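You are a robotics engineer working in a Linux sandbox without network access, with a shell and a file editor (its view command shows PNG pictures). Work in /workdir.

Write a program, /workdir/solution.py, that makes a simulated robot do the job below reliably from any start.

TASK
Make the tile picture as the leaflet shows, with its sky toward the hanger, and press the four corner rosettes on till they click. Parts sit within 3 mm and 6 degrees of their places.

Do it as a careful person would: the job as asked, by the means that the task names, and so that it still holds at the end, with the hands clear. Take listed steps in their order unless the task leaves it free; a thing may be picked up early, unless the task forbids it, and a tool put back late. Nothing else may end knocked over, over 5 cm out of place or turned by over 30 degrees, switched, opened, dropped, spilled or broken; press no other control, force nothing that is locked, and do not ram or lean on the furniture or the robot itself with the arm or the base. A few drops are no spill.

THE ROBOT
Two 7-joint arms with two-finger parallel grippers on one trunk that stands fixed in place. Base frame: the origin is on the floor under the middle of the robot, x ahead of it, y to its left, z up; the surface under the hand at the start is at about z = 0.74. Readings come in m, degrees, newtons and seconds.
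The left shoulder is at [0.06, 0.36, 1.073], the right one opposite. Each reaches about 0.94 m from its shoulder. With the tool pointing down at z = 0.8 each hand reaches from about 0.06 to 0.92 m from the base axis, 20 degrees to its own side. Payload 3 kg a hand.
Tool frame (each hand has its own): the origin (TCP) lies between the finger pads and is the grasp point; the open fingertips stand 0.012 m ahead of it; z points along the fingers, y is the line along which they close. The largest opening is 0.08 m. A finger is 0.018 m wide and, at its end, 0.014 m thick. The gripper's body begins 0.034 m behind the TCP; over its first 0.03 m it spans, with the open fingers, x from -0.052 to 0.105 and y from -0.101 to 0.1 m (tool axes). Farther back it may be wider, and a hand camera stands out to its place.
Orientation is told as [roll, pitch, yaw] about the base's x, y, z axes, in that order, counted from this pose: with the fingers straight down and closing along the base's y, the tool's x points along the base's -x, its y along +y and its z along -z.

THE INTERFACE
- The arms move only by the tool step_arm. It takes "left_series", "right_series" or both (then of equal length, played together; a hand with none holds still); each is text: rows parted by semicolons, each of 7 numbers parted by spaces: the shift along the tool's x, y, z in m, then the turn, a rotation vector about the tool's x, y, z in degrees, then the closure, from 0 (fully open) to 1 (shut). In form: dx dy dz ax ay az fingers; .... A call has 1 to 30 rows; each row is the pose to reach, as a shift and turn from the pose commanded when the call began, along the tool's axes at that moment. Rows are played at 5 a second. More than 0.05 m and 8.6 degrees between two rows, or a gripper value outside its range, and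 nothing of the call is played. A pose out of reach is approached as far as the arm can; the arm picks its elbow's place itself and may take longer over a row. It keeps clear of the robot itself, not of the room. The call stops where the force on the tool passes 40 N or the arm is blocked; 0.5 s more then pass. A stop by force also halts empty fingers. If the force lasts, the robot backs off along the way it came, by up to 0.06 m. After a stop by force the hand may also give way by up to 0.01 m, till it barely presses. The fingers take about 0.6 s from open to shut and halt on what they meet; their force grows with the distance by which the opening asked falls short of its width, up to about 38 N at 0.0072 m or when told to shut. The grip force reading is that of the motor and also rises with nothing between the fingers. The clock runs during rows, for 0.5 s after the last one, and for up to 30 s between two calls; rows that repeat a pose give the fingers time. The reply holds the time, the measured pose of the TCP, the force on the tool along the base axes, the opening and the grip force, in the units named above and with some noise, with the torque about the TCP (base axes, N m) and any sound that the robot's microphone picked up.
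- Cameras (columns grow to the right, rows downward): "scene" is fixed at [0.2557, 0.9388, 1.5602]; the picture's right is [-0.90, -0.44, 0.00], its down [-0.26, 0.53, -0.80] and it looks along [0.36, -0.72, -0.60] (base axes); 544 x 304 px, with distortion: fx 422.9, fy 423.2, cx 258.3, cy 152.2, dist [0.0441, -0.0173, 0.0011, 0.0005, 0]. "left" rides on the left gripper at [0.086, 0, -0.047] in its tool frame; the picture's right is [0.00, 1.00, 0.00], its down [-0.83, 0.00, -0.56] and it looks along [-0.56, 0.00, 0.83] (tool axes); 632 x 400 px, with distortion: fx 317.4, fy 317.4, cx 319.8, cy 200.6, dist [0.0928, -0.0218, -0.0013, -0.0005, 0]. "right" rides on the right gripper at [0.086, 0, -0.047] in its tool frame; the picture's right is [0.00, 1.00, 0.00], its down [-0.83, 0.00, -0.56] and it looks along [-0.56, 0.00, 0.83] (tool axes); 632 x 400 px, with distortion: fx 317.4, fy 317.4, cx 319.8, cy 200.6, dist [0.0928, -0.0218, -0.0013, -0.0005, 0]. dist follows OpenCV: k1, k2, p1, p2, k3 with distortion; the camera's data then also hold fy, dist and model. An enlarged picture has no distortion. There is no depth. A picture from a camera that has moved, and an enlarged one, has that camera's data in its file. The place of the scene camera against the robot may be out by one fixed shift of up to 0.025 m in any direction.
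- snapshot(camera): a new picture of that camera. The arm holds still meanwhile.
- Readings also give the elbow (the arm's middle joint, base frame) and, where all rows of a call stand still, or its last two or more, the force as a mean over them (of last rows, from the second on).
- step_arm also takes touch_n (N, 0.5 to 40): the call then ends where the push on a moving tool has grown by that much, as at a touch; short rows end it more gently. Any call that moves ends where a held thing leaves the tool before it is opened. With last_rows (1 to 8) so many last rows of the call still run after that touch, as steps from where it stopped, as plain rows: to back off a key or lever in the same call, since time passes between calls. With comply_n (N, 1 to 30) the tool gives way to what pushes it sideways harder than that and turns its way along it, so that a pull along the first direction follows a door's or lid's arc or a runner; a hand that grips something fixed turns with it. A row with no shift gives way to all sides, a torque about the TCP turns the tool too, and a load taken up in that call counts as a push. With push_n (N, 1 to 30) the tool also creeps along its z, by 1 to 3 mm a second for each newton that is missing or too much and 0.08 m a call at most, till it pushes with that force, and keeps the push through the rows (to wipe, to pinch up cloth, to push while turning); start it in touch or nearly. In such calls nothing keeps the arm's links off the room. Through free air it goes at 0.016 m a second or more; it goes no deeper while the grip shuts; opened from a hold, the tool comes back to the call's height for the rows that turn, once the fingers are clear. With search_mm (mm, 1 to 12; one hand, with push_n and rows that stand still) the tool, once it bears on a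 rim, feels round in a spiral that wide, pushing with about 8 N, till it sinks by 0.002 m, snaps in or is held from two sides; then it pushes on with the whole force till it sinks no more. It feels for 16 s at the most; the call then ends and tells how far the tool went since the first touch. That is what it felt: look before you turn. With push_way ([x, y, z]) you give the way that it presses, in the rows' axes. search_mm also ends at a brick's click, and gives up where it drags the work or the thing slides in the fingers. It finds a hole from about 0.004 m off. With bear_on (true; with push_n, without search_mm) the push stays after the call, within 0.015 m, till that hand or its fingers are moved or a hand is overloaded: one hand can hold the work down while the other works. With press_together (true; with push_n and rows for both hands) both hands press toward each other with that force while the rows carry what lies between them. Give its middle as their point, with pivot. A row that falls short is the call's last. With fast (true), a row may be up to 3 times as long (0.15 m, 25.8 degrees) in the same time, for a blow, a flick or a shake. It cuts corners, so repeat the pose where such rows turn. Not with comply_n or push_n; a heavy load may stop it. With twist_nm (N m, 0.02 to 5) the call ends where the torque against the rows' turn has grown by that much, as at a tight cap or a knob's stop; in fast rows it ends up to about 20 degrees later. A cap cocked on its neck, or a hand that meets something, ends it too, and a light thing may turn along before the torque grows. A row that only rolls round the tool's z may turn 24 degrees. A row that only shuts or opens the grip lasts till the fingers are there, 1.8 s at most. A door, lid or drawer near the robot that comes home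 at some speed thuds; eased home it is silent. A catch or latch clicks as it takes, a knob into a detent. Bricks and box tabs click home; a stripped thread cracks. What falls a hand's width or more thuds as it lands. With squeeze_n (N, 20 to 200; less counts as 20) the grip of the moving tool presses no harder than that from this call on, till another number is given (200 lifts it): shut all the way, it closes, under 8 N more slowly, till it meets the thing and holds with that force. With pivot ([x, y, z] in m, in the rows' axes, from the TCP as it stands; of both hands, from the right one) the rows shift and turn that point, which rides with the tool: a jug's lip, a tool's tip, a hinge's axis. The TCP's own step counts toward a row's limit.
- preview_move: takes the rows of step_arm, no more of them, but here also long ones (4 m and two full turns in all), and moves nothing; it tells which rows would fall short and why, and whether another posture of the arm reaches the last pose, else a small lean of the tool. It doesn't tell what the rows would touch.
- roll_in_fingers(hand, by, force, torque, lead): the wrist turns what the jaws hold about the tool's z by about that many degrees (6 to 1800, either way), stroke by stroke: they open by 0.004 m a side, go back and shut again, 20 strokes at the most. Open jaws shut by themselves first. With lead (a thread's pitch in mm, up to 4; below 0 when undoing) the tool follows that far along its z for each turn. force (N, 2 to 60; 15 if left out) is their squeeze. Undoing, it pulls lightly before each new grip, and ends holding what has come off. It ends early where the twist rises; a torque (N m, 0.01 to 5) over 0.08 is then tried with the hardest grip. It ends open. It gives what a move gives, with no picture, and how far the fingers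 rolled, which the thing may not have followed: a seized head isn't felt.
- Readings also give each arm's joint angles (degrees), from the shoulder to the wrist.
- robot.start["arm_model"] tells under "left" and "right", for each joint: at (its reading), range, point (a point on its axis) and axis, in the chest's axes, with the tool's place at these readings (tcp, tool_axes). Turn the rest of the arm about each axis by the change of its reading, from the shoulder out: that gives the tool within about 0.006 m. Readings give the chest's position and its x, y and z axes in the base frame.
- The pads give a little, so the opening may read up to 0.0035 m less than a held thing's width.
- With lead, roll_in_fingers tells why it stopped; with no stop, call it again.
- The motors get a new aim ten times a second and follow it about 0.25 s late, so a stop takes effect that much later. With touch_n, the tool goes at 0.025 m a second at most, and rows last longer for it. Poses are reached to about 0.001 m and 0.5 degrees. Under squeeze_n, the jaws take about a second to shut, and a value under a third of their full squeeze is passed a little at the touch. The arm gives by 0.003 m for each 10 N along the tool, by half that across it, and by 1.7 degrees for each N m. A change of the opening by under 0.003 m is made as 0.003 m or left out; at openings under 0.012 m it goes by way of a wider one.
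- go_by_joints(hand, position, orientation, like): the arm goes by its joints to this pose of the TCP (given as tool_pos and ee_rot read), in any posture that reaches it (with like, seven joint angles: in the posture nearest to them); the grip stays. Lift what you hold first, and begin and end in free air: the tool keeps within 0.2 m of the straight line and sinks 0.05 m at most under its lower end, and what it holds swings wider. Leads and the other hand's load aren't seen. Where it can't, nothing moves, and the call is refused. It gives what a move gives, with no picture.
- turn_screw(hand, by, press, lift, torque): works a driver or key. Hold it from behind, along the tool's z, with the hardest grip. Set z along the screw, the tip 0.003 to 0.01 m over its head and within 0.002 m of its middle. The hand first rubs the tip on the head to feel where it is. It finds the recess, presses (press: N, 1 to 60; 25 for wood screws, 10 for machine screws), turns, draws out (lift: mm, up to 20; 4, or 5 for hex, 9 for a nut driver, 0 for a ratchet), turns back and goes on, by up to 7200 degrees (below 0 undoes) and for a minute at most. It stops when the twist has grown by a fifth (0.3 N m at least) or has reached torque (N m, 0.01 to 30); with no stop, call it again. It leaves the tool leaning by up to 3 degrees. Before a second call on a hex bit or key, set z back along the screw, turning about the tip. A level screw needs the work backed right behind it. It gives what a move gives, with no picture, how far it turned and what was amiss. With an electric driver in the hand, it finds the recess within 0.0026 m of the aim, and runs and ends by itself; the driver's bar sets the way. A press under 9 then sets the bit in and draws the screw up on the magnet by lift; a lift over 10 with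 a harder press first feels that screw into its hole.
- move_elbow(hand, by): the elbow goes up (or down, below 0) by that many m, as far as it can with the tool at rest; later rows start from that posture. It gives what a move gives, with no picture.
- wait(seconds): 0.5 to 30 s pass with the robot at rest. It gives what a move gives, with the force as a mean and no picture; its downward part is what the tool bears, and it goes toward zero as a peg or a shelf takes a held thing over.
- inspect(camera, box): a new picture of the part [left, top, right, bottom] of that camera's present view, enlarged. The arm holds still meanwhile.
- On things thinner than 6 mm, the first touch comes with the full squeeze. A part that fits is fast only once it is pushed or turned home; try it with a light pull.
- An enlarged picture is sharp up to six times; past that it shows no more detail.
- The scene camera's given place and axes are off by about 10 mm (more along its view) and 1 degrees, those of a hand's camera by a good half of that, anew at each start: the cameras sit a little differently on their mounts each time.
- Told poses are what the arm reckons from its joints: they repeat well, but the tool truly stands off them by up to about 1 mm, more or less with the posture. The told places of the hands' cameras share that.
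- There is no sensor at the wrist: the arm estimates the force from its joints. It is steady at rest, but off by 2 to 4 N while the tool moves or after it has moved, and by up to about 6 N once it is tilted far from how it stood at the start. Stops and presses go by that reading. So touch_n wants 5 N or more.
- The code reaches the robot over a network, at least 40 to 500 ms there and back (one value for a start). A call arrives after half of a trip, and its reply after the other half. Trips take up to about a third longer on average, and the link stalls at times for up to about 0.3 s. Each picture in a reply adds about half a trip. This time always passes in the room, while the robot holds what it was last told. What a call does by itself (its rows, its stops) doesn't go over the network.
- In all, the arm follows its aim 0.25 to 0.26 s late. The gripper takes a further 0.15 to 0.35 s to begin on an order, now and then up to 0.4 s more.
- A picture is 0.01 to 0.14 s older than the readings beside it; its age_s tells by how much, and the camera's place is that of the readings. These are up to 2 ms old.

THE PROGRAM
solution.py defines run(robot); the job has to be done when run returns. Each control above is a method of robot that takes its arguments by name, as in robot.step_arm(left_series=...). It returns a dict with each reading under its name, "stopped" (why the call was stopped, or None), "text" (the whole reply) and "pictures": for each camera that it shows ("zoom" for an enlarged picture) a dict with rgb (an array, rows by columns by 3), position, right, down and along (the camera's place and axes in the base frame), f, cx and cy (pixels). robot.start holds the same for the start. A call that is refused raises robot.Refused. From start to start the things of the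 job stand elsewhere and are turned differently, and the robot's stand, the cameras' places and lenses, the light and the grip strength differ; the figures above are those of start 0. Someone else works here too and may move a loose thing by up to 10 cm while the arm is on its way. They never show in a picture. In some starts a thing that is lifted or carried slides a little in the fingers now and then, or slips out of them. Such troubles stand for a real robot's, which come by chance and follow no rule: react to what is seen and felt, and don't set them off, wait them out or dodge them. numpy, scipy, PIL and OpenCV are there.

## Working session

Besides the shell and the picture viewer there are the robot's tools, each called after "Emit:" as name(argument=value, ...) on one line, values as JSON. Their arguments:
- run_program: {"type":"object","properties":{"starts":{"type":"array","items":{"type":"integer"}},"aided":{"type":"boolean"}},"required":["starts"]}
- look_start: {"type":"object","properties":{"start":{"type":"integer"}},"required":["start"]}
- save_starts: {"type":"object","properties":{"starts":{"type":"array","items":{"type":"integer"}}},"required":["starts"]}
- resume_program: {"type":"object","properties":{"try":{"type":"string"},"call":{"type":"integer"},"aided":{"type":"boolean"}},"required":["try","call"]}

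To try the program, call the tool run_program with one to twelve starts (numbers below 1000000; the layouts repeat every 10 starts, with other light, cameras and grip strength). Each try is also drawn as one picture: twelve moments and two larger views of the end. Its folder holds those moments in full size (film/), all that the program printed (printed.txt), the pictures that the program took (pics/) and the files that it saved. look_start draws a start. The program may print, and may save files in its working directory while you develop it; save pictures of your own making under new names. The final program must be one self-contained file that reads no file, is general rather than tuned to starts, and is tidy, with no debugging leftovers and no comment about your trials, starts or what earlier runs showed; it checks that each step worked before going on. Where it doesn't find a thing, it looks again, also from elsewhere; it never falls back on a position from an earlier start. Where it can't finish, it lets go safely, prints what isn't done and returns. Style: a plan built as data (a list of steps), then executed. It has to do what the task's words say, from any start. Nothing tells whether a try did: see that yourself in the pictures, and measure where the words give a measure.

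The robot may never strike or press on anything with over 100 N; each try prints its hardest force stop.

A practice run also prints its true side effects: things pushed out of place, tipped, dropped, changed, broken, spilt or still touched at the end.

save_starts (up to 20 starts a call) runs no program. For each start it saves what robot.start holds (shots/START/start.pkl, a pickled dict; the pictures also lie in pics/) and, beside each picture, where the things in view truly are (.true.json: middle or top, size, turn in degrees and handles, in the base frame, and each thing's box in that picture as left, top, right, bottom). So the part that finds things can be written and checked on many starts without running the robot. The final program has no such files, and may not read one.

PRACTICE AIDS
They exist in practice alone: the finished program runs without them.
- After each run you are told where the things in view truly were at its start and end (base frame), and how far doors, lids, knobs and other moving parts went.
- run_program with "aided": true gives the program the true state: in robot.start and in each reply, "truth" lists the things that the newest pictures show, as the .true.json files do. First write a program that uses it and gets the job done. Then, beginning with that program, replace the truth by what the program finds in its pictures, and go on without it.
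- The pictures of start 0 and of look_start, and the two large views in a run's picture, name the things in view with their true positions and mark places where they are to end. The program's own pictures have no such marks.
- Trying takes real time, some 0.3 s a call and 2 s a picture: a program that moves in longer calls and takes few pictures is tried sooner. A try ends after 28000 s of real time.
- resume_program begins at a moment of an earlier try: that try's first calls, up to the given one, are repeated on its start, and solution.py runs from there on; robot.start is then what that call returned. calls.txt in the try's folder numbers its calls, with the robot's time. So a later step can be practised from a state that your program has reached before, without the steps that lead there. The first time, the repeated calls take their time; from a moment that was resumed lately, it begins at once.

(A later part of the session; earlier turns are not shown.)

```bash
cd /workdir/dev; sed -n 1,420p src/30_vision.py
```

```text
# ---------------------------------------------------------------- seeing

CONTRAST = np.array([[0.8, -0.8, 0.0], [0.0, 0.6, -0.6], [0.3, 0.4, 0.2]], np.float32)
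HUE_TOLERANCE = np.array([0.17, 0.26, 0.55], np.float32)


def hue(rgb):
    r, g, b = np.moveaxis(np.log(np.asarray(rgb, np.float32) + 12), -1, 0)
    return np.stack([r - g, g - b, (r + g + b) / 3], -1) / HUE_TOLERANCE


def camera_pose(picture):
    axes = np.column_stack([picture["right"], picture["down"], picture["along"]])
    pose = frame(*(1000 * np.asarray(picture["position"])))
    pose[:3, :3] = Rotation.from_matrix(axes).as_matrix()
    return pose


class View:
    """A picture, the pose of its camera, and the things that rode on the hand when it was taken."""

    def __init__(self, picture, pose, riders=()):
        self.rgb, self.pose, self.riders = np.asarray(picture["rgb"]), pose, list(riders)
        self.focal = np.array([picture["f"], picture.get("fy", picture["f"])], np.float32)
        self.centre = np.array([picture["cx"], picture["cy"]], np.float32)
        self.dist = np.array(picture.get("dist", np.zeros(5)), np.float32)
        self.size = np.array(self.rgb.shape[1::-1])

    @cached_property
    def contrast(self):
        return cv2.GaussianBlur(self.rgb.astype(np.float32) @ CONTRAST.T, (0, 0), 0.8)

    @cached_property
    def likeness(self):
        """For each known colour, how well each pixel matches it; the table sets the white balance."""
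        hues = hue(cv2.GaussianBlur(self.rgb.astype(np.float32), (0, 0), 0.8))
        table = hue(COLOURS["table"])
        near = norm(hues - table, axis=2) < 2.2
        if near.any():
            hues += table - np.median(hues[near], axis=0)
        maps = {name: 1 / (1 + 0.25 * ((hues - hue(rgb)) ** 2).sum(axis=2)) ** 2
                for name, rgb in COLOURS.items()}
        maps["gold"] = np.maximum(maps["gold"], 0.8 * maps["olive"])    # where it mirrors the table
        return np.stack(list(maps.values()))

    def pixels(self, local):
        depth = np.maximum(local[..., 2], 1e-3)
        x, y = local[..., 0] / depth, local[..., 1] / depth
        k1, k2, p1, p2, k3 = self.dist
        r = np.minimum(x * x + y * y, 2.5)
        gain = 1 + r * (k1 + r * (k2 + r * k3))
        bent = [x * gain + 2 * p1 * x * y + p2 * (r + 2 * x * x),
                y * gain + 2 * p2 * x * y + p1 * (r + 2 * y * y)]
        return np.stack(bent, -1) * self.focal + self.centre

    def project(self, points):
        return self.pixels(apply(inv(self.pose), points))

    def inside(self, pixels, border=3):
        return ((pixels >= border) & (pixels < self.size - 1 - border)).all(axis=-1)

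    def on_plane(self, pixels, z):
        (fx, fy), (cx, cy) = self.focal, self.centre
        matrix = np.array([[fx, 0, cx], [0, fy, cy], [0, 0, 1]], float)
        flat = cv2.undistortPoints(np.asarray(pixels, float)[:, None], matrix, self.dist)[:, 0]
        rays = np.c_[flat, np.ones(len(flat))] @ self.pose[:3, :3].T
        eye = self.pose[:3, 3]
        return eye + rays * ((z - eye[2]) / np.minimum(rays[:, 2], -0.05))[:, None]

    def hidden(self, points, thing, margin):
        """Which points the thing, grown by margin, hides from the camera."""
        local = inv(thing.pose)
        eye = apply(local, self.pose[:3, 3])
        rays = apply(local, points) - eye
        hidden = np.zeros(len(rays), bool)
        passes = norm(np.cross(rays, eye), axis=1) / norm(rays, axis=1)
        near = np.flatnonzero(passes < norm(thing.shape.corners, axis=1).max() + 2)
        for planes in thing.shape.planes if len(near) else ():
            rate = rays[near] @ planes[:, :3].T
            meet = (margin - planes[:, 3] - planes[:, :3] @ eye) / np.where(rate == 0, 1e-9, rate)
            enter = np.where(rate < 0, meet, 0).max(axis=1)
            hidden[near] |= enter < np.minimum(np.where(rate >= 0, meet, 1).min(axis=1), 1)
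        return hidden

    def visible(self, points, thing, others):
        shows = self.inside(self.project(points))
        for other in [thing] + [t for t in list(others) + self.riders if t is not thing]:
            if shows.any():
                shows[shows] = ~self.hidden(points[shows], other, -0.4 if other is thing else 0.6)
        return shows

    def shows(self, thing):
        """Whether the thing lies within the picture, and not behind the fingers."""
        points = thing.points()
        return (self.inside(self.project(points)).mean() > 0.9
                and np.any([self.hidden(points, t, 0) for t in self.riders], axis=0).mean() < 0.5)

    def outline(self, thing, grow):
        """A mask of the pixels that the thing covers."""
        mask = np.zeros(self.rgb.shape[:2], np.uint8)
        for solid in thing.shape.solids:
            pixels = np.clip(self.project(apply(thing.pose, solid)), -4000, 4000)
            cv2.fillConvexPoly(mask, cv2.convexHull(pixels.round().astype(np.int32)), 1)
        return cv2.dilate(mask, np.ones((2 * grow + 1,) * 2, np.uint8)) > 0


class Edges:
    """The picture's contrast across each visible edge point of a group of things."""

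    STEP = 0.5

    def __init__(self, view, group, others, reach):
        found, weights = [], []
        for thing in group:
            edges = thing.shape.edges_from(apply(inv(thing.pose), view.pose[:3, 3]))
            edges = np.c_[apply(thing.pose, edges[:, :3]), edges[:, 3:] @ thing.pose[:3, :3].T]
            found.append(edges[view.visible(edges[:, :3], thing, {*group, *others})])
            weights.append(np.full(len(found[-1]), 1.0 if thing is group[0] else 0.3))
        points, directions = np.hsplit(np.vstack(found), 2)
        self.weight, self.count = np.concatenate(weights), len(points)
        if not self.count:
            return
        pixels = view.project(points)
        slopes = np.stack([view.project(points + 0.1 * e) - pixels for e in np.eye(3)], 2) / 0.1
        along = np.einsum("nij,nj->ni", slopes, directions)
        self.weight *= np.minimum(norm(along, axis=1) / norm(slopes[:, 0], axis=1), 1)
        along /= np.maximum(norm(along, axis=1), 1e-9)[:, None]
        across = along[:, ::-1] * (-1, 1)
        pull = np.einsum("ni,nij->nj", across, slopes)
        self.jacobian = np.c_[pull, np.cross(points, pull)]
        offsets = np.arange(-reach - 1, reach + 1 + self.STEP / 2, self.STEP)
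        profile = 0
        for aside in (-1.2, 0, 1.2):
            at = (pixels + aside * along)[:, None] + offsets[:, None] * across[:, None]
            profile = profile + cv2.remap(view.contrast, at.astype(np.float32), None,
                                          cv2.INTER_CUBIC, borderMode=cv2.BORDER_REPLICATE) / 3
        self.offsets = offsets[1:-1]
        self.slope = norm(profile[:, 2:] - profile[:, :-2], axis=2)

    def peaks(self, width):
        """Offset and strength of the likeliest edge near each point; strength 0 where none is."""
        left, middle, right = self.slope[:, :-2], self.slope[:, 1:-1], self.slope[:, 2:]
        strength = np.where((middle >= left) & (middle >= right), middle ** 2 / (middle ** 2 + 16), 0)
        near = np.exp(-0.5 * (self.offsets[1:-1] / width) ** 2)
        at = np.arange(self.count), np.argmax(strength * np.sqrt(middle) * near, axis=1)
        bend = np.minimum(left[at] - 2 * middle[at] + right[at], -1e-6)
        part = np.clip(0.5 * (left[at] - right[at]) / bend, -0.5, 0.5)
        return self.offsets[1:-1][at[1]] + self.STEP * part, strength[at]

    def equations(self, width):
        """Robust normal equations for a twist of the group about the base's origin."""
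        if not self.count:
            return np.zeros((6, 6)), np.zeros(6)
        offset, strength = self.peaks(width)
        weight = self.weight * strength / (1 + (2 * offset / width) ** 2)
        weighted = self.jacobian.T * weight
        return weighted @ self.jacobian, weighted @ offset

    def votes(self, twists):
        """How much edge lies under the points after each of these twists."""
        if not self.count:
            return np.zeros(len(twists))
        wide = cv2.blur(self.slope, (13, 1))
        ridge = self.weight[:, None] * np.maximum(self.slope - 0.7 * wide, 0) / (wide + 3)
        ridge = np.pad(cv2.GaussianBlur(ridge, (7, 1), 1.5), ((0, 0), (1, 1)))
        moved = twists.astype(np.float32) @ self.jacobian.T.astype(np.float32)
        column = np.clip((moved - self.offsets[0]) / self.STEP + 1.5, 0, ridge.shape[1] - 1)
        return ridge[np.arange(self.count), column.astype(np.int32)].sum(axis=1)


def edge_support(group, views, others):
    """The share of the visible edge points that have an edge under them, and their number."""
    hits = total = 0.0
    for edges in (Edges(view, group, others, 3) for view in views):
        if edges.count:
            offset, strength = edges.peaks(1.5)
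            hits += (edges.weight * strength / (1 + (offset / 1.2) ** 4)).sum()
            total += edges.weight.sum()
    return hits / max(total, 1.0), total


def pixels_per_mm(thing, views):
    return max(view.focal[0] / norm(view.pose[:3, 3] - thing.pose[:3, 3]) for view in views)


def search_edges(group, views, others, ranges, hold=np.eye(4)):
    """Move the group to the best of a grid of poses; ranges is non-zero along up to three axes.

    The axes are the group's own or, given its pose in a tool as hold, the tool's.
    """
    lead = group[0]
    axes = lead.pose @ inv(hold)
    lever = np.r_[1, 1, 1, [lead.shape.radius] * 3]
    travel = ranges * lever * pixels_per_mm(lead, views)
    counts = np.where(travel > 0.5, np.clip(np.ceil(travel / 1.2), 2, 10), 0).astype(int)
    twists = grid(*[np.arange(-n, n + 1) * r / max(n, 1) for n, r in zip(counts, ranges)])
    reach = int(min(norm(travel) + 4, 60))
    about_origin = twists @ adjoint(axes).T
    votes = sum(Edges(view, group, others, reach).votes(about_origin) for view in views)
    votes = votes * (1 - 0.03 * ((twists / ranges) ** 2).sum(axis=1))
    if votes.max() > 0:
        shift_group(group, axes @ from_twist(twists[np.argmax(votes)]) @ hold)


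def fit_edges(group, views, others, doubt, hold=np.eye(4)):
    """Settle the group on the edges in the views; doubt is its spread about its present pose."""
    axes = expected = group[0].pose @ inv(hold)
    widest = np.clip(1.3 * pixels_per_mm(group[0], views), 2.5, 5)
    for width in (*np.geomspace(widest, 1, 5), 1):
        local = adjoint(axes)
        matrix = np.diag(doubt ** -2.0)
        vector = matrix @ to_twist(inv(axes) @ expected)
        for view in views:
            h, g = Edges(view, group, others, int(2 * width + 1)).equations(width)
            matrix, vector = matrix + local.T @ h @ local, vector + local.T @ g
        axes = axes @ from_twist(np.linalg.solve(matrix, vector))
        shift_group(group, axes @ hold)
    return edge_support(group, views, others)


def group_skin(group):
    """The coloured points of a group in the frame of its first thing, less the covered ones."""
    skin = np.vstack([group[0].shape.skin, group[0].shape.halo(group[0].pose[:3, :3])])
    for thing in group[1:]:
        pose, more = inv(group[0].pose) @ thing.pose, thing.shape.skin[::3]
        local = apply(inv(pose), skin[:, :3])
        under = (abs(local[:, :2]) < abs(thing.shape.corners[:, :2]).max(axis=0)).all(axis=1)
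        more = np.c_[apply(pose, more[:, :3]), more[:, 3:6] @ pose[:3, :3].T, more[:, 6]]
        skin = np.vstack([skin[~under], more])
    return skin.astype(np.float32)


def own_colours(skin):
    return [i for i in np.unique(skin[:, 6]).astype(int) if i < len(COLOURS)]


def colour_maps(skin, view, taken=()):
    """The view's likeness to each colour and, last, to none of the skin's; taken things are blank."""
    likeness = view.likeness.copy()
    for thing in taken:
        likeness[:, view.outline(thing, 1)] = 0
    own = own_colours(skin)
    ground = likeness[[COLOUR_INDEX[c] for c in ("table", "wood") if COLOUR_INDEX[c] not in own]]
    other = likeness[own].max(axis=0)
    other = 1 - other / (other + ground.max(axis=0) + 0.05)
    maps = np.concatenate([likeness, other[None]])
    maps[:, [0, -1]] = maps[:, :, [0, -1]] = 0.3
    return maps


def colour_scores(skin, poses, view, likeness):
    """For each pose, how well the colours of the points that face the camera match the picture."""
    colour = skin[:, 6].astype(int)
    rarity = np.bincount(colour)[colour].astype(np.float32) ** -0.3
    scores = []
    for chunk in np.array_split((inv(view.pose) @ poses).astype(np.float32), len(poses) // 2000 + 1):
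        turn = chunk[:, :3, :3].transpose(0, 2, 1)
        points = skin[:, :3] @ turn + chunk[:, None, :3, 3]
        toward = -chunk[:, :3, 3] / norm(chunk[:, :3, 3], axis=1)[:, None]
        weight = np.maximum(np.einsum("pij,pj->pi", turn, toward) @ skin[:, 3:6].T, 0) ** 2 * rarity
        pixels = np.clip(view.pixels(points) + 0.5, 0, view.size - 1).astype(np.int32)
        match = likeness[colour, pixels[..., 1], pixels[..., 0]]
        scores.append((match * weight).sum(axis=1) / np.maximum(weight.sum(axis=1), 1e-6))
    return np.concatenate(scores)


def climb(pose, middle, score, steps, sizes):
    """The best pose, and its score, that ever smaller random steps about the point middle lead to."""
    random = np.random.default_rng(1)
    for size in sizes:
        twists = random.normal(size=(120, 6)) * size * steps
        twists[0] = 0
        pivot = frame(*apply(pose, middle))
        near = pivot @ from_twist(twists) @ inv(pivot) @ pose
        scores = score(near)
        pose = near[np.argmax(scores)]
    return scores.max(), pose


def colour_candidates(shape, skin, view, likeness, rest, count):
    """Poses at which the skin's colours fit the picture, with the shape lying as in the pose rest."""
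    own = likeness[own_colours(skin)].max(axis=0)
    seeds = cv2.blur(own / (own + likeness[0] + 0.05), (11, 11)) > 0.6
    if not seeds.any():
        return []
    cell = max(4.0, shape.radius / 14)
    places = view.on_plane(np.argwhere(seeds)[::2, ::-1], apply(rest, shape.corners)[:, 2].max())
    places = np.unique((places[:, :2] / cell).round(), axis=0) * cell
    places = places[norm(places - view.pose[:2, 3], axis=1) < 520]
    if not len(places):
        return []
    yaws = range(0, shape.symmetry if tilt(rest) < 1 else 360, 15 if shape.radius < 40 else 10)
    poses = np.tile([frame(yaw=yaw) @ rest for yaw in yaws], (len(places), 1, 1))
    poses[:, :2, 3] += np.repeat(places, len(yaws), axis=0)
    scores = colour_scores(np.random.default_rng(0).permutation(skin)[:130], poses, view, likeness)
    found = []
    while len(found) < count and scores.max() > 0.35:
        pose = poses[np.argmax(scores)]
        scores[norm(poses[:, :2, 3] - pose[:2, 3], axis=1) < 0.7 * shape.radius] = 0
        found.append(climb(pose, shape.middle, lambda near: colour_scores(skin, near, view, likeness),
                           spread(cell, cell, 0, 0, 0, 7), (1, 0.7, 0.4, 0.2)))
    return sorted(found, key=lambda pair: -pair[0])


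def tumble(part, skin, maps, starts):
    """Fit a part by its colours in all six ways, from the best of some poses. Returns the match."""
    def score(poses):
        return np.average([colour_scores(skin, poses, view, maps[view]) for view in maps], axis=0,
                          weights=[pixels_per_mm(part, [view]) for view in maps])

    fit, part.pose = climb(starts[np.argmax(score(np.array(starts)))], part.shape.middle, score,
                           spread(2.5, 2.5, 2.5, 9, 9, 6), (1, 1, 0.7, 0.7, 0.5, 0.4, 0.3, 0.2))
    return fit


def colour_match(group, views):
    """How well the group's colours match, over the views that hold it."""
    skin, pose = group_skin(group), group[0].pose
    seen = [view for view in views if view.inside(view.project(pose[:3, 3]), 10)]
    return np.mean([colour_scores(skin, pose[None], v, colour_maps(skin, v))[0] for v in seen] or [0.0])


def fills_its_length(rail, view):
    """Whether both ends of the rail are as brown as the rest, as those of a shorter one are not."""
    skin = rail.shape.skin[rail.shape.skin[:, 6] == COLOUR_INDEX["brown"]]
    along, maps = skin[:, 0] / skin[:, 0].max(), colour_maps(skin, view)
    *ends, middle = [colour_scores(skin[zone], rail.pose[None], view, maps)[0]
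                     for zone in (along < -0.75, along > 0.75, abs(along) < 0.5)]
    return min(ends) > 0.65 * middle


def look_alikes(shape):
    """The turns of a shape that leave its outline nearly as it was."""
    if shape is ROSETTE:
        return [frame(yaw=yaw) for yaw in range(0, 90, 15)]
    if is_tile(shape):
        return [frame(yaw=yaw) for yaw in range(0, 360, 90)]
    return [frame(), frame(yaw=180)]


def settle(group, views, others, play, doubt, any_turn=True):
    """Fit a group that lies within play of its pose. Returns its edge support and colour match."""
    lead, start, results = group[0], group[0].pose, []
    for turn in look_alikes(lead.shape) if any_turn else [frame()]:
        shift_group(group, start @ turn)
        level = inv(frame(*lead.middle[:2], start[2, 3], yaw=heading(lead.pose))) @ lead.pose
        ranges = spread(play, play, 0, 0, 0, min(8, 80 * play / lead.shape.radius))
        search_edges(group, views, others, ranges, level)
        support, points = fit_edges(group, views, others, doubt, level)
        support *= min(1.0, points / 25)
        results.append((support, colour_match(group, views), lead.pose))
    support, colour, pose = max(results, key=lambda r: r[0] + r[1])
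    shift_group(group, pose)
    return support, colour
```

```bash
cd /workdir/dev; cat src/40_hands.py src/50_world.py
```

```text
# ---------------------------------------------------------------- the hands

DOWN = frame(pitch=180)
FULL_OPENING, FINGERTIP, FINGER_THICKNESS, FINGER_WIDTH = 80.0, 12.0, 14.0, 18.0
RELEASE_ROOM, MOST_LEAN = 5.0, 48.5
PAD_GIVE = 0.7                           # the opening reads this much under a held width
WRIST_BACK, WRIST_ASIDE = 207.0, 88.0    # from the TCP to the middle of the wrist
FULL_REACH, PICK_REACH, WORK_REACH = 717.0, 714.0, 700.0   # from the shoulder to the wrist
WRIST_MIDDLE, WRIST_RANGE = 45.0, 150.0
HAND_BODY = np.vstack([
    grid(span(-22, 22, 11), span(-101, 101, 11), [-34]), grid((-32, 32), span(-95, 95, 11), [-50]),
    grid((-52, -41, -31), (-14, 0, 14), (-34, -72)), grid((40, 56, 72), (-14, 0, 14), [-48]),
    grid([88], (-14, 0, 14), [-34]), grid([105], (-14, 0, 14), (-48, -64))])


def tool_pose(x, y, z, yaw, lean=0.0):
    """A positive lean lifts the camera and points the fingers toward its side."""
    return frame(x, y, z, 0, lean, yaw) @ DOWN


@cache
def finger_points(narrow, wide):
    """The underside of the fingers, over all openings from narrow to wide."""
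    across = span(narrow / 2 + 1.5, wide / 2 + FINGER_THICKNESS, 3)
    one = np.vstack([grid(span(-6.5, 6.5, 3.3), across, [FINGERTIP]),
                     grid((-9, 9), across, (FINGERTIP - 2.5, 2, -8)),
                     grid((-11, 0, 11), [wide / 2 + 24], [-22])])
    return np.vstack([one, one * (1, -1, 1)])


@cache
def hand_points(narrow, wide):
    return np.vstack([finger_points(narrow, wide), HAND_BODY])


def finger_shape(gap):
    shape = Shape("fingers", 0)
    for side in (-1, 1):
        shape.solid(np.vstack([grid((-11, 11), side * (gap / 2 + np.array([-1.5, 15.5])), [13]),
                               grid((-14, 14), side * (gap / 2 + np.array([-1.5, 36])), [-45])]))
    return shape


def raised(pose, by):
    return frame(z=by) @ pose


def backed(tool, by):
    """The tool raised within the plane of its pads."""
    up = np.eye(3)[2] - tool[2, 1] * tool[:3, 1]
    return frame(*(by * up / up[2])) @ tool


class Hand:
    """One arm with its gripper and camera."""

    def __init__(self, robot, side):
        self.robot, self.side, self.sign = robot, side, 1 if side == "left" else -1
        chest = 1000 * np.array(robot.start["chest position"])
        self.shoulder = chest + 1000 * np.array(robot.start["arm_model"][side]["point"][0])
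        self.rest = tool_pose(self.shoulder[0] + 560, self.shoulder[1] + self.sign * 170, 1030, 0)
        self.clicks = 0         # how many it has heard
        self.read(robot.start)
        self.aim = self.pose    # the pose that the arm was last told
        self.closure = max(0.0, 1 - self.gap / FULL_OPENING)
        self.told_mount = inv(self.pose) @ camera_pose(robot.start["pictures"][side])
        self.mount_error = np.eye(4)
        self.held = self.hold = self.width = None   # the thing, its pose in the tool, the grip's width

    def read(self, reply):
        self.reply = reply
        self.clicks += self.heard("snap") or self.heard("click")
        position, turn = reply[f"{self.side}_tool_pos"], reply[f"{self.side}_ee_rot"]
        self.pose = frame(*(1000 * np.array(position)), *turn) @ DOWN
        self.gap = 1000 * reply[f"{self.side}_finger_gap"]
        self.joints = np.array(reply[f"{self.side}_joint angles"])

    def bearing(self, pose):
        x, y = pose[:2, 3] - self.shoulder[:2]
        return np.degrees(np.arctan2(y, x))

    def wrist_turn(self, pose):
        """How far the last joint is from the middle of its range."""
        return wrap(heading(pose @ DOWN) - self.bearing(pose) + self.sign * WRIST_MIDDLE)

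    def reach(self, pose):
        to_flange = apply(pose, (0, 0, -WRIST_BACK)) - self.shoulder
        along = to_flange @ pose[:3, 2]
        return np.hypot(along, norm(to_flange - along * pose[:3, 2]) - WRIST_ASIDE)

    def can_reach(self, pose, limit):
        lost_to_lean = 1.5 * max(0.0, np.degrees(np.arcsin(-pose[2, 0])) - 10)
        return (330 < self.reach(pose) <= limit
                and lost_to_lean - WRIST_RANGE <= self.sign * self.wrist_turn(pose) <= WRIST_RANGE)

    def path(self, start, end, step=36.0):
        """Poses from start to end that ease in and out, stay in reach and don't overturn the wrist."""
        ends = []
        for pose in (start, end):
            roll, pitch, _ = Rotation.from_matrix((pose @ DOWN)[:3, :3]).as_euler("xyz", degrees=True)
            yaw = self.wrist_turn(pose) + self.bearing(pose) - self.sign * WRIST_MIDDLE
            ends.append(np.r_[pose[:3, 3], roll, pitch, yaw])
        change = ends[1] - ends[0]
        count = int(np.ceil(max(norm(change[:3]) / step, norm(change[3:]) / 7.5, 1)))
        pace = np.minimum(np.minimum(np.arange(1, count + 3), np.arange(count + 2, 0, -1)), 2.0)
        poses = []
        for share in np.cumsum(pace) / pace.sum():
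            pose = frame(*(ends[0] + share * change)) @ DOWN
            while self.reach(pose) > FULL_REACH:
                inward = self.shoulder[:2] - pose[:2, 3]
                pose[:2, 3] += inward / norm(inward)
            poses.append(pose)
        return poses

    def play(self, poses, **options):
        """Go through the poses. Returns why the arm stopped early, or None."""
        for first in range(0, len(poses), 20):
            part = poses[first:first + 20]
            twists = [to_twist(inv(self.aim) @ pose) for pose in part]
            rows = [np.r_[t[:3] / 1000, np.degrees(t[3:]), self.closure] for t in twists]
            series = ";".join(" ".join(f"{value:.5f}" for value in row) for row in rows)
            self.read(self.robot.step_arm(**{f"{self.side}_series": series}, **options))
            stopped = self.reply["stopped"] or ("out of reach" if self.heard("out of reach") else None)
            miss = to_twist(inv(part[-1]) @ self.pose)
            if stopped or (abs(miss) > spread(2.5, 2.5, 2.5, 1.5, 1.5, 1.5)).any():
                self.aim = self.pose
            else:
                self.aim = part[-1] @ from_twist(miss * (0 if options else 0.3))
            self.check_grip()
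            if stopped:
                return stopped
        return None

    def move(self, pose, step=36.0, **options):
        return self.play(self.path(self.aim, pose, step), **options)

    def unwind(self):
        """Go to rest by the joints, into the posture that the arm began in."""
        turn = Rotation.from_matrix((self.rest @ DOWN)[:3, :3]).as_euler("xyz", degrees=True)
        self.read(self.robot.go_by_joints(
            hand=self.side, position=(self.rest[:3, 3] / 1000).tolist(), orientation=turn.tolist(),
            like=list(self.robot.start[f"{self.side}_joint angles"])))
        self.aim = self.pose
        self.check_grip()

    def check_grip(self):
        if self.held:
            self.held.pose = self.pose @ self.hold
            if self.gap < self.width - 3:
                name = self.held.shape.name
                self.release(self.width + RELEASE_ROOM)
                raise Trouble(f"the {name} left the fingers")

    def set_opening(self, opening):
        self.closure = float(np.clip(1 - opening / FULL_OPENING, 0, 1))
        self.play([self.aim] * 3)

    def release(self, opening):
        self.held = None
        self.set_opening(opening)

    def push_down(self, force, rows):
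        """Push straight down, giving way to the sides."""
        self.play([self.aim] * rows, push_n=force, comply_n=2 + force / 30,
                  push_way=(-self.aim[2, :3]).tolist())

    def heard(self, sound):
        return sound in self.reply["text"].lower()

    def look(self):
        picture = self.robot.snapshot(camera=self.side)["pictures"][self.side]
        told = camera_pose(picture)
        self.pose = told @ inv(self.told_mount)
        riders = [Thing(finger_shape(self.gap), self.pose)]
        if self.held:
            self.held.pose = self.pose @ self.hold
            riders.append(Thing(self.held.shape, self.held.pose))
        return View(picture, told @ self.mount_error, riders)

    def looking_at(self, point, yaw, lean, away):
        """The tool pose that puts the point in the picture, a little over its middle."""
        pose = tool_pose(0, 0, 0, yaw, lean)
        pose[:3, 3] = point - apply(pose @ self.told_mount, (0, -0.1 * away, away))
        return pose


# ---------------------------------------------------------------- what lies where

NOMINAL_TABLE = 740.0
LYING = spread(5, 5, 0.7, 0.3, 0.3, 8)      # doubt about a thing that lies flat on the table
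UNCALIBRATED = spread(8, 8, 5, 1, 1, 8)
FREE = spread(5, 5, 3, 6, 6, 8)


def footprints(things):
    """Each solid as its middle, its radius, the sides of its ground plan and its top."""
    found = []
    for thing in things:
        for solid in thing.shape.solids:
            corners = apply(thing.pose, solid)
            middle = corners[:, :2].mean(axis=0)
            found.append((middle, norm(corners[:, :2] - middle, axis=1).max(),
                          ConvexHull(corners[:, :2]).equations, corners[:, 2].max()))
    return found


def outside(points, sides):
    """How far the points lie outside a convex ground plan; below 0 inside."""
    return (points[..., :2] @ sides[:, :2].T + sides[:, 2]).max(axis=-1)


def lift_needed(points, obstacles, table, margin):
    """How far the points must rise to be over the table and over all that is within margin."""
    lift = table - points[:, 2].min()
    low, high = points[:, :2].min(axis=0) - margin, points[:, :2].max(axis=0) + margin
    for middle, radius, sides, top in obstacles:
        if (middle + radius > low).all() and (middle - radius < high).all():
            over = outside(points, sides) < margin
            if over.any():
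                lift = max(lift, top - points[over, 2].min())
    return lift


def best_first(rated, least):
    """The parts that are rated over least, in order and without doubles."""
    kept = []
    for rating, part in sorted(rated, key=lambda pair: -pair[0]):
        if rating > least and not any(close_to(part.pose, other.pose, 4, 12) for _, other in kept):
            kept.append((rating, part))
    return kept


def calibrate(hand, views, things, table):
    """Adjust the camera's mount, the things and the table's height to the views of one hand."""
    slack = spread(0.4, 0.4, 0.4, 0.08, 0.08, 0.08)
    told = [view.pose @ inv(hand.mount_error) for view in views]
    doubt = np.r_[spread(6, 6, 6, 0.8, 0.8, 0.8), 1.5, np.tile(slack, len(views)),
                  np.tile(spread(10, 10, 1, 1, 1, 10)[[0, 1, 5]], len(things))]
    state = np.zeros(len(doubt))
    state[:7] = np.r_[to_twist(hand.mount_error), table - NOMINAL_TABLE]
    seen = []
    for i, view in enumerate(views):
        for j, thing in enumerate(things):
            if view.inside(view.project(thing.points())).mean() > 0.8:
                twin = Thing(thing.shape, thing.pose)
                others = [other for other in things if other is not thing]
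                search_edges([twin], [view], others, spread(13, 13, 0, 0, 0, 2.5))
                if fit_edges([twin], [view], others, UNCALIBRATED)[0] > 0.6:
                    matrix, _ = Edges(view, [twin], others, 3).equations(1.0)
                    local = adjoint(twin.pose)
                    seen.append((i, j, inv(view.pose) @ twin.pose, local.T @ matrix @ local / 4))
    if len({i for i, *_ in seen}) < 3:
        raise Trouble(f"the {hand.side} camera saw too little to be calibrated")
    for _ in range(8):
        cameras = [pose @ from_twist(state[:6] + state[7 + 6 * i:13 + 6 * i])
                   for i, pose in enumerate(told)]
        moves = state[7 + 6 * len(views):].reshape(-1, 3)
        poses = [frame(*(t.pose[:2, 3] + m[:2]), NOMINAL_TABLE + state[6],
                       yaw=heading(t.pose) + np.degrees(m[2])) for t, m in zip(things, moves)]
        matrix, vector = np.diag(doubt ** -2.0), -state / doubt ** 2
        for i, j, in_camera, sureness in seen:
            miss = to_twist(inv(poses[j]) @ cameras[i] @ in_camera)
            slope = np.zeros((6, len(state)))
            slope[:, :6] = slope[:, 7 + 6 * i:13 + 6 * i] = -adjoint(inv(in_camera))
            first = 7 + 6 * len(views) + 3 * j
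            slope[:3, [first, first + 1, 6]], slope[5, first + 2] = poses[j][:3, :3].T, 1
            weighted = slope.T @ sureness / (1 + miss @ sureness @ miss / 20)
            matrix, vector = matrix + weighted @ slope, vector + weighted @ miss
        state += np.linalg.solve(matrix, vector)
    hand.mount_error = from_twist(state[:6])
    for view, pose in zip(views, told):
        view.pose = pose @ hand.mount_error
    for thing, pose in zip(things, poses):
        thing.pose = pose
    return NOMINAL_TABLE + state[6]


class World:
    """The table, the board, the parts that are seated on it and the loose ones."""

    def __init__(self):
        self.table, self.table_sides, self.leaflet = NOMINAL_TABLE, None, []
        self.board, self.seated, self.loose = None, {}, []
        self.lost = []      # parts whose pose only hints at where to look
        self.failed = []    # the poses of part and tool at each grasp that failed

    @property
    def assembly(self):
        return [self.board, *self.seated.values()] if self.board else []

    @property
    def things(self):
        return self.assembly + self.loose

    def obstacles(self, *but):
        return footprints([t for t in self.things + self.lost + self.leaflet if t not in but])

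    def lift(self, points, obstacles, margin):
        return lift_needed(points, obstacles, self.table, margin)

    def on_table(self, thing):
        return tilt(thing.pose) < 2 and abs(thing.pose[2, 3] - self.table) < 3.5

    @property
    def strays(self):
        return [part for part in self.loose if not self.on_table(part)]

    def seat(self, name, part):
        self.loose.remove(part)
        self.seated[name] = part

    def mislay(self, thing):
        if thing in self.loose:
            self.loose.remove(thing)
            self.lost.append(thing)

    def within_bounds(self, point):
        """Whether the point is over the table, and not one of the leaflet's drawings."""
        return (outside(point, self.table_sides) < 20
                and all(outside(point, sides) > -5 for _, _, sides, _ in footprints(self.leaflet)))

    def flat(self, pose):
        return frame(*pose[:2, 3], self.table, yaw=heading(pose))

    def confirm(self, group, views, play=4.0):
        """Fit a group that lies flat on the table; if the views don't bear it out, it keeps its pose."""
        lead, start, results = group[0], group[0].pose, []
        loose = lead.shape is not BOARD
        for height in (0, 1.5, -1.5):
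            shift_group(group, raised(self.flat(start), height))
            support, colour = settle(group, views, self.things, play, LYING, loose)
            results.append((support, colour, lead.pose))
            if support > 0.72:
                break
        support, colour, pose = max(results, key=lambda result: result[0])
        borne_out = support > 0.5 and (colour > 0.5 or not loose)
        shift_group(group, pose if borne_out else start)
        return borne_out

    def map_table(self, views):
        """Find the table's outline, and the foot of the leaflet that leans back behind the parts."""
        xs, ys = span(380, 1100, 4), span(-850, 850, 4)
        cells = grid(xs, ys, [self.table])
        bare, paper = np.zeros(len(cells), bool), np.zeros(len(cells), bool)
        for view in views:
            pixels = view.project(cells)
            shows = view.inside(pixels)
            u, v = pixels[shows].astype(int).T
            free = ~np.any([view.outline(t, 6) for t in view.riders + self.things], axis=0)[v, u]
            bare[shows] |= free & (view.likeness[0, v, u] > 0.6)
            paper[shows] |= free & (view.likeness[COLOUR_INDEX["white"], v, u] > 0.4)

        def largest(mask):
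            mask = mask.reshape(len(xs), len(ys)).astype(np.uint8)
            mask = cv2.morphologyEx(mask, cv2.MORPH_OPEN, np.ones((2, 2), np.uint8))
            mask = cv2.morphologyEx(mask, cv2.MORPH_CLOSE, np.ones((5, 5), np.uint8))
            _, labels, stats, _ = cv2.connectedComponentsWithStats(mask)
            areas = np.r_[0, stats[1:, cv2.CC_STAT_AREA]]
            return cells[labels.ravel() == areas.argmax(), :2] if areas.max() > 150 else None

        top = largest(bare)
        if top is None:
            raise Trouble("the table was not seen")
        self.table_sides = ConvexHull(top).equations
        sheet = largest(paper & ~bare & (outside(cells, self.table_sides) < 0))
        if sheet is not None:
            hull = ConvexHull(sheet)
            lengths = norm(np.subtract(*sheet[hull.simplices.T]), axis=1)
            *normal, offset = hull.equations[np.argmax(lengths * -hull.equations[:, 0] ** 3)]
            pose = frame(*(-offset * np.array(normal)), self.table,
                         yaw=np.degrees(np.arctan2(-normal[1], -normal[0])))
            along = apply(inv(pose), np.c_[sheet, np.zeros(len(sheet))])[:, 1]
            shape = Shape("leaflet", 0)
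            for back in range(0, 150, 15):
                shape.solid(grid((back, 260), (along.min() - 15, along.max() + 15), (0, 2 * back + 25)))
            self.leaflet = [Thing(shape, pose)]

    def detect(self, group, views, count, doubt):
        """The best poses for up to count more things like the group's first."""
        lead, start, found = group[0], group[0].pose, []
        others = [t for t in self.things if t not in group]
        taken = [t for t in others if t is not self.board or not self.seated]
        shift_group(group, frame(z=self.table))
        rest, skin = lead.pose, group_skin(group)
        for view in views:
            likeness = colour_maps(skin, view, taken + view.riders)
            for score, pose in colour_candidates(lead.shape, skin, view, likeness, rest, count + 3):
                if score > 0.52 and self.within_bounds(pose[:3, 3]):
                    shift_group(group, pose)
                    support, colour = settle(group, [view], others, 5, doubt, lead.shape is not ROSETTE)
                    whole = view.inside(view.project(lead.points())).mean() > 0.9
                    if lead.shape is LONG_RAIL:
                        whole = whole and fills_its_length(lead, view)
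                    if support > 0.55 and colour > 0.55 and whole:
                        found.append((support + 2 * colour, lead.pose))
        shift_group(group, start)
        best = []
        for score, pose in sorted(found, key=lambda pair: -pair[0]):
            if all(distance(pose, other) > 20 for _, other in best):
                best.append((score, pose))
        return best[:count]

    def find_board(self, views, doubt):
        group = self.assembly or [Thing(BOARD, np.eye(4))]
        for _, pose in self.detect(group, views, 1, doubt):
            shift_group(group, pose)
            self.board = group[0]
            return True
        return False

    def find_missing(self, views, missing, doubt):
        """Look for loose parts of these shapes in the views; returns those still missing."""
        missing = list(missing)
        for kinds in (TILES.values(), [LONG_RAIL], [SHORT_RAIL], [ROSETTE]):
            if SHORT_RAIL in kinds and LONG_RAIL in missing:
                continue    # a piece of a long rail would pass for a short one
            found = [(score, Thing(shape, pose)) for shape in kinds if shape in missing
                     for score, pose in self.detect([Thing(shape, np.eye(4))], views,
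                                                    missing.count(shape), doubt)]
            for _, thing in sorted(found, key=lambda pair: -pair[0]):
                if all(distance(thing.pose, other.pose) > 20 for other in self.loose):
                    self.loose.append(thing)
                    missing.remove(thing.shape)
        return missing

    def fallen_maps(self, shape, views):
        """Colour maps for a search anywhere, with the known parts of like colours blank."""
        alike = [t for t in self.things[1:] if not is_tile(t.shape) and not is_tile(shape)]
        return {view: colour_maps(shape.skin, view, alike + view.riders) for view in views}

    def guess_fallen(self, shape, views):
        """Where the colours suggest a part that lies any way up, also on others; the best first."""
        maps, guesses = self.fallen_maps(shape, views), []
        for rest, view in itertools.product(shape.rests, views):
            if rest.spin >= shape.symmetry:
                continue
            rest = raised(shape.resting(rest_turn(rest)), self.table)
            skin = group_skin([Thing(shape, rest)])
            for _, pose in colour_candidates(shape, skin, view, maps[view], rest, 2):
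                part = Thing(shape, pose)
                showing = {other: maps[other] for other in views if other.shows(part)}
                ray = view.pose[:3, 3] - part.middle
                starts = [frame(*(height * ray / ray[2])) @ pose for height in range(0, 36, 5)]
                if showing and self.within_bounds(part.middle):
                    guesses.append((tumble(part, skin, showing, starts) - self.unlikeliness(part, 6), part))
        return best_first(guesses, 0.4)

    def fit_fallen(self, guesses, views):
        """The poses that the guesses lead to when they are fitted to the edges; the best first."""
        lead, results = guesses[0][1], []
        if is_rail(lead.shape):
            maps = self.fallen_maps(lead.shape, [view for view in views if view.shows(lead)])
            twins = [lead.turned(frame(roll=roll, yaw=yaw))
                     for roll, yaw in grid(range(0, 360, 30), (0, 180))]
            guesses = guesses + [(tumble(twin, group_skin([twin]), maps, [twin.pose])
                                  - self.unlikeliness(twin, 6), twin) for twin in twins if maps]
        for _, guess in best_first(guesses, 0.4)[:10]:
            showing = [view for view in views if view.shows(guess)]
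            for part, doubt, bonus in ((self.laid(guess), LYING, 0.06), (guess, FREE, 0.0)):
                if part and len(showing) > 1:
                    search_edges([part], showing, self.things, spread(3, 3, 3, 0, 0, 0))
                    support, colour = settle([part], showing, self.things, 2, doubt, part.shape is ROSETTE)
                    if support > 0.5 and colour > 0.45:
                        results.append((support + colour + bonus - self.unlikeliness(part, 2), part))
        return best_first(results, 1.0)

    def sunk(self, part, margin):
        """How far the part would be inside what bears it; below 0 where it would float."""
        points = apply(part.pose, np.vstack([part.shape.corners, part.shape.skin[:, :3]]))
        solids = [solid for solid in footprints(self.things) if margin > 0 or solid[1] > 2 * PEG_RADIUS]
        return self.lift(points, solids, margin)

    def laid(self, part):
        """A twin that lies level, in the rest that the part is near to; None if it is near to none."""
        twin = part.levelled(part.nearest_rest())
        if not close_to(twin.pose, part.pose, np.inf, 26):
            return None
        twin.pose = raised(twin.pose, self.sunk(twin, -2))
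        return twin

    def unlikeliness(self, part, slack):
        """What speaks against a pose: it floats, cuts into things, has toppled, or has failed before."""
        misfit = max(self.sunk(part, -slack) - (RIM - FLOOR), -self.sunk(part, slack + 3))
        upside_down = is_rail(part.shape) and tilt(part.pose) > 135
        return (0.03 * max(0.0, misfit - slack) + 0.03 * (tilt(part.pose) > 40) + 0.06 * upside_down
                + 0.1 * sum(close_to(part.pose, pose, 5, 15) for pose, _ in self.failed))
```

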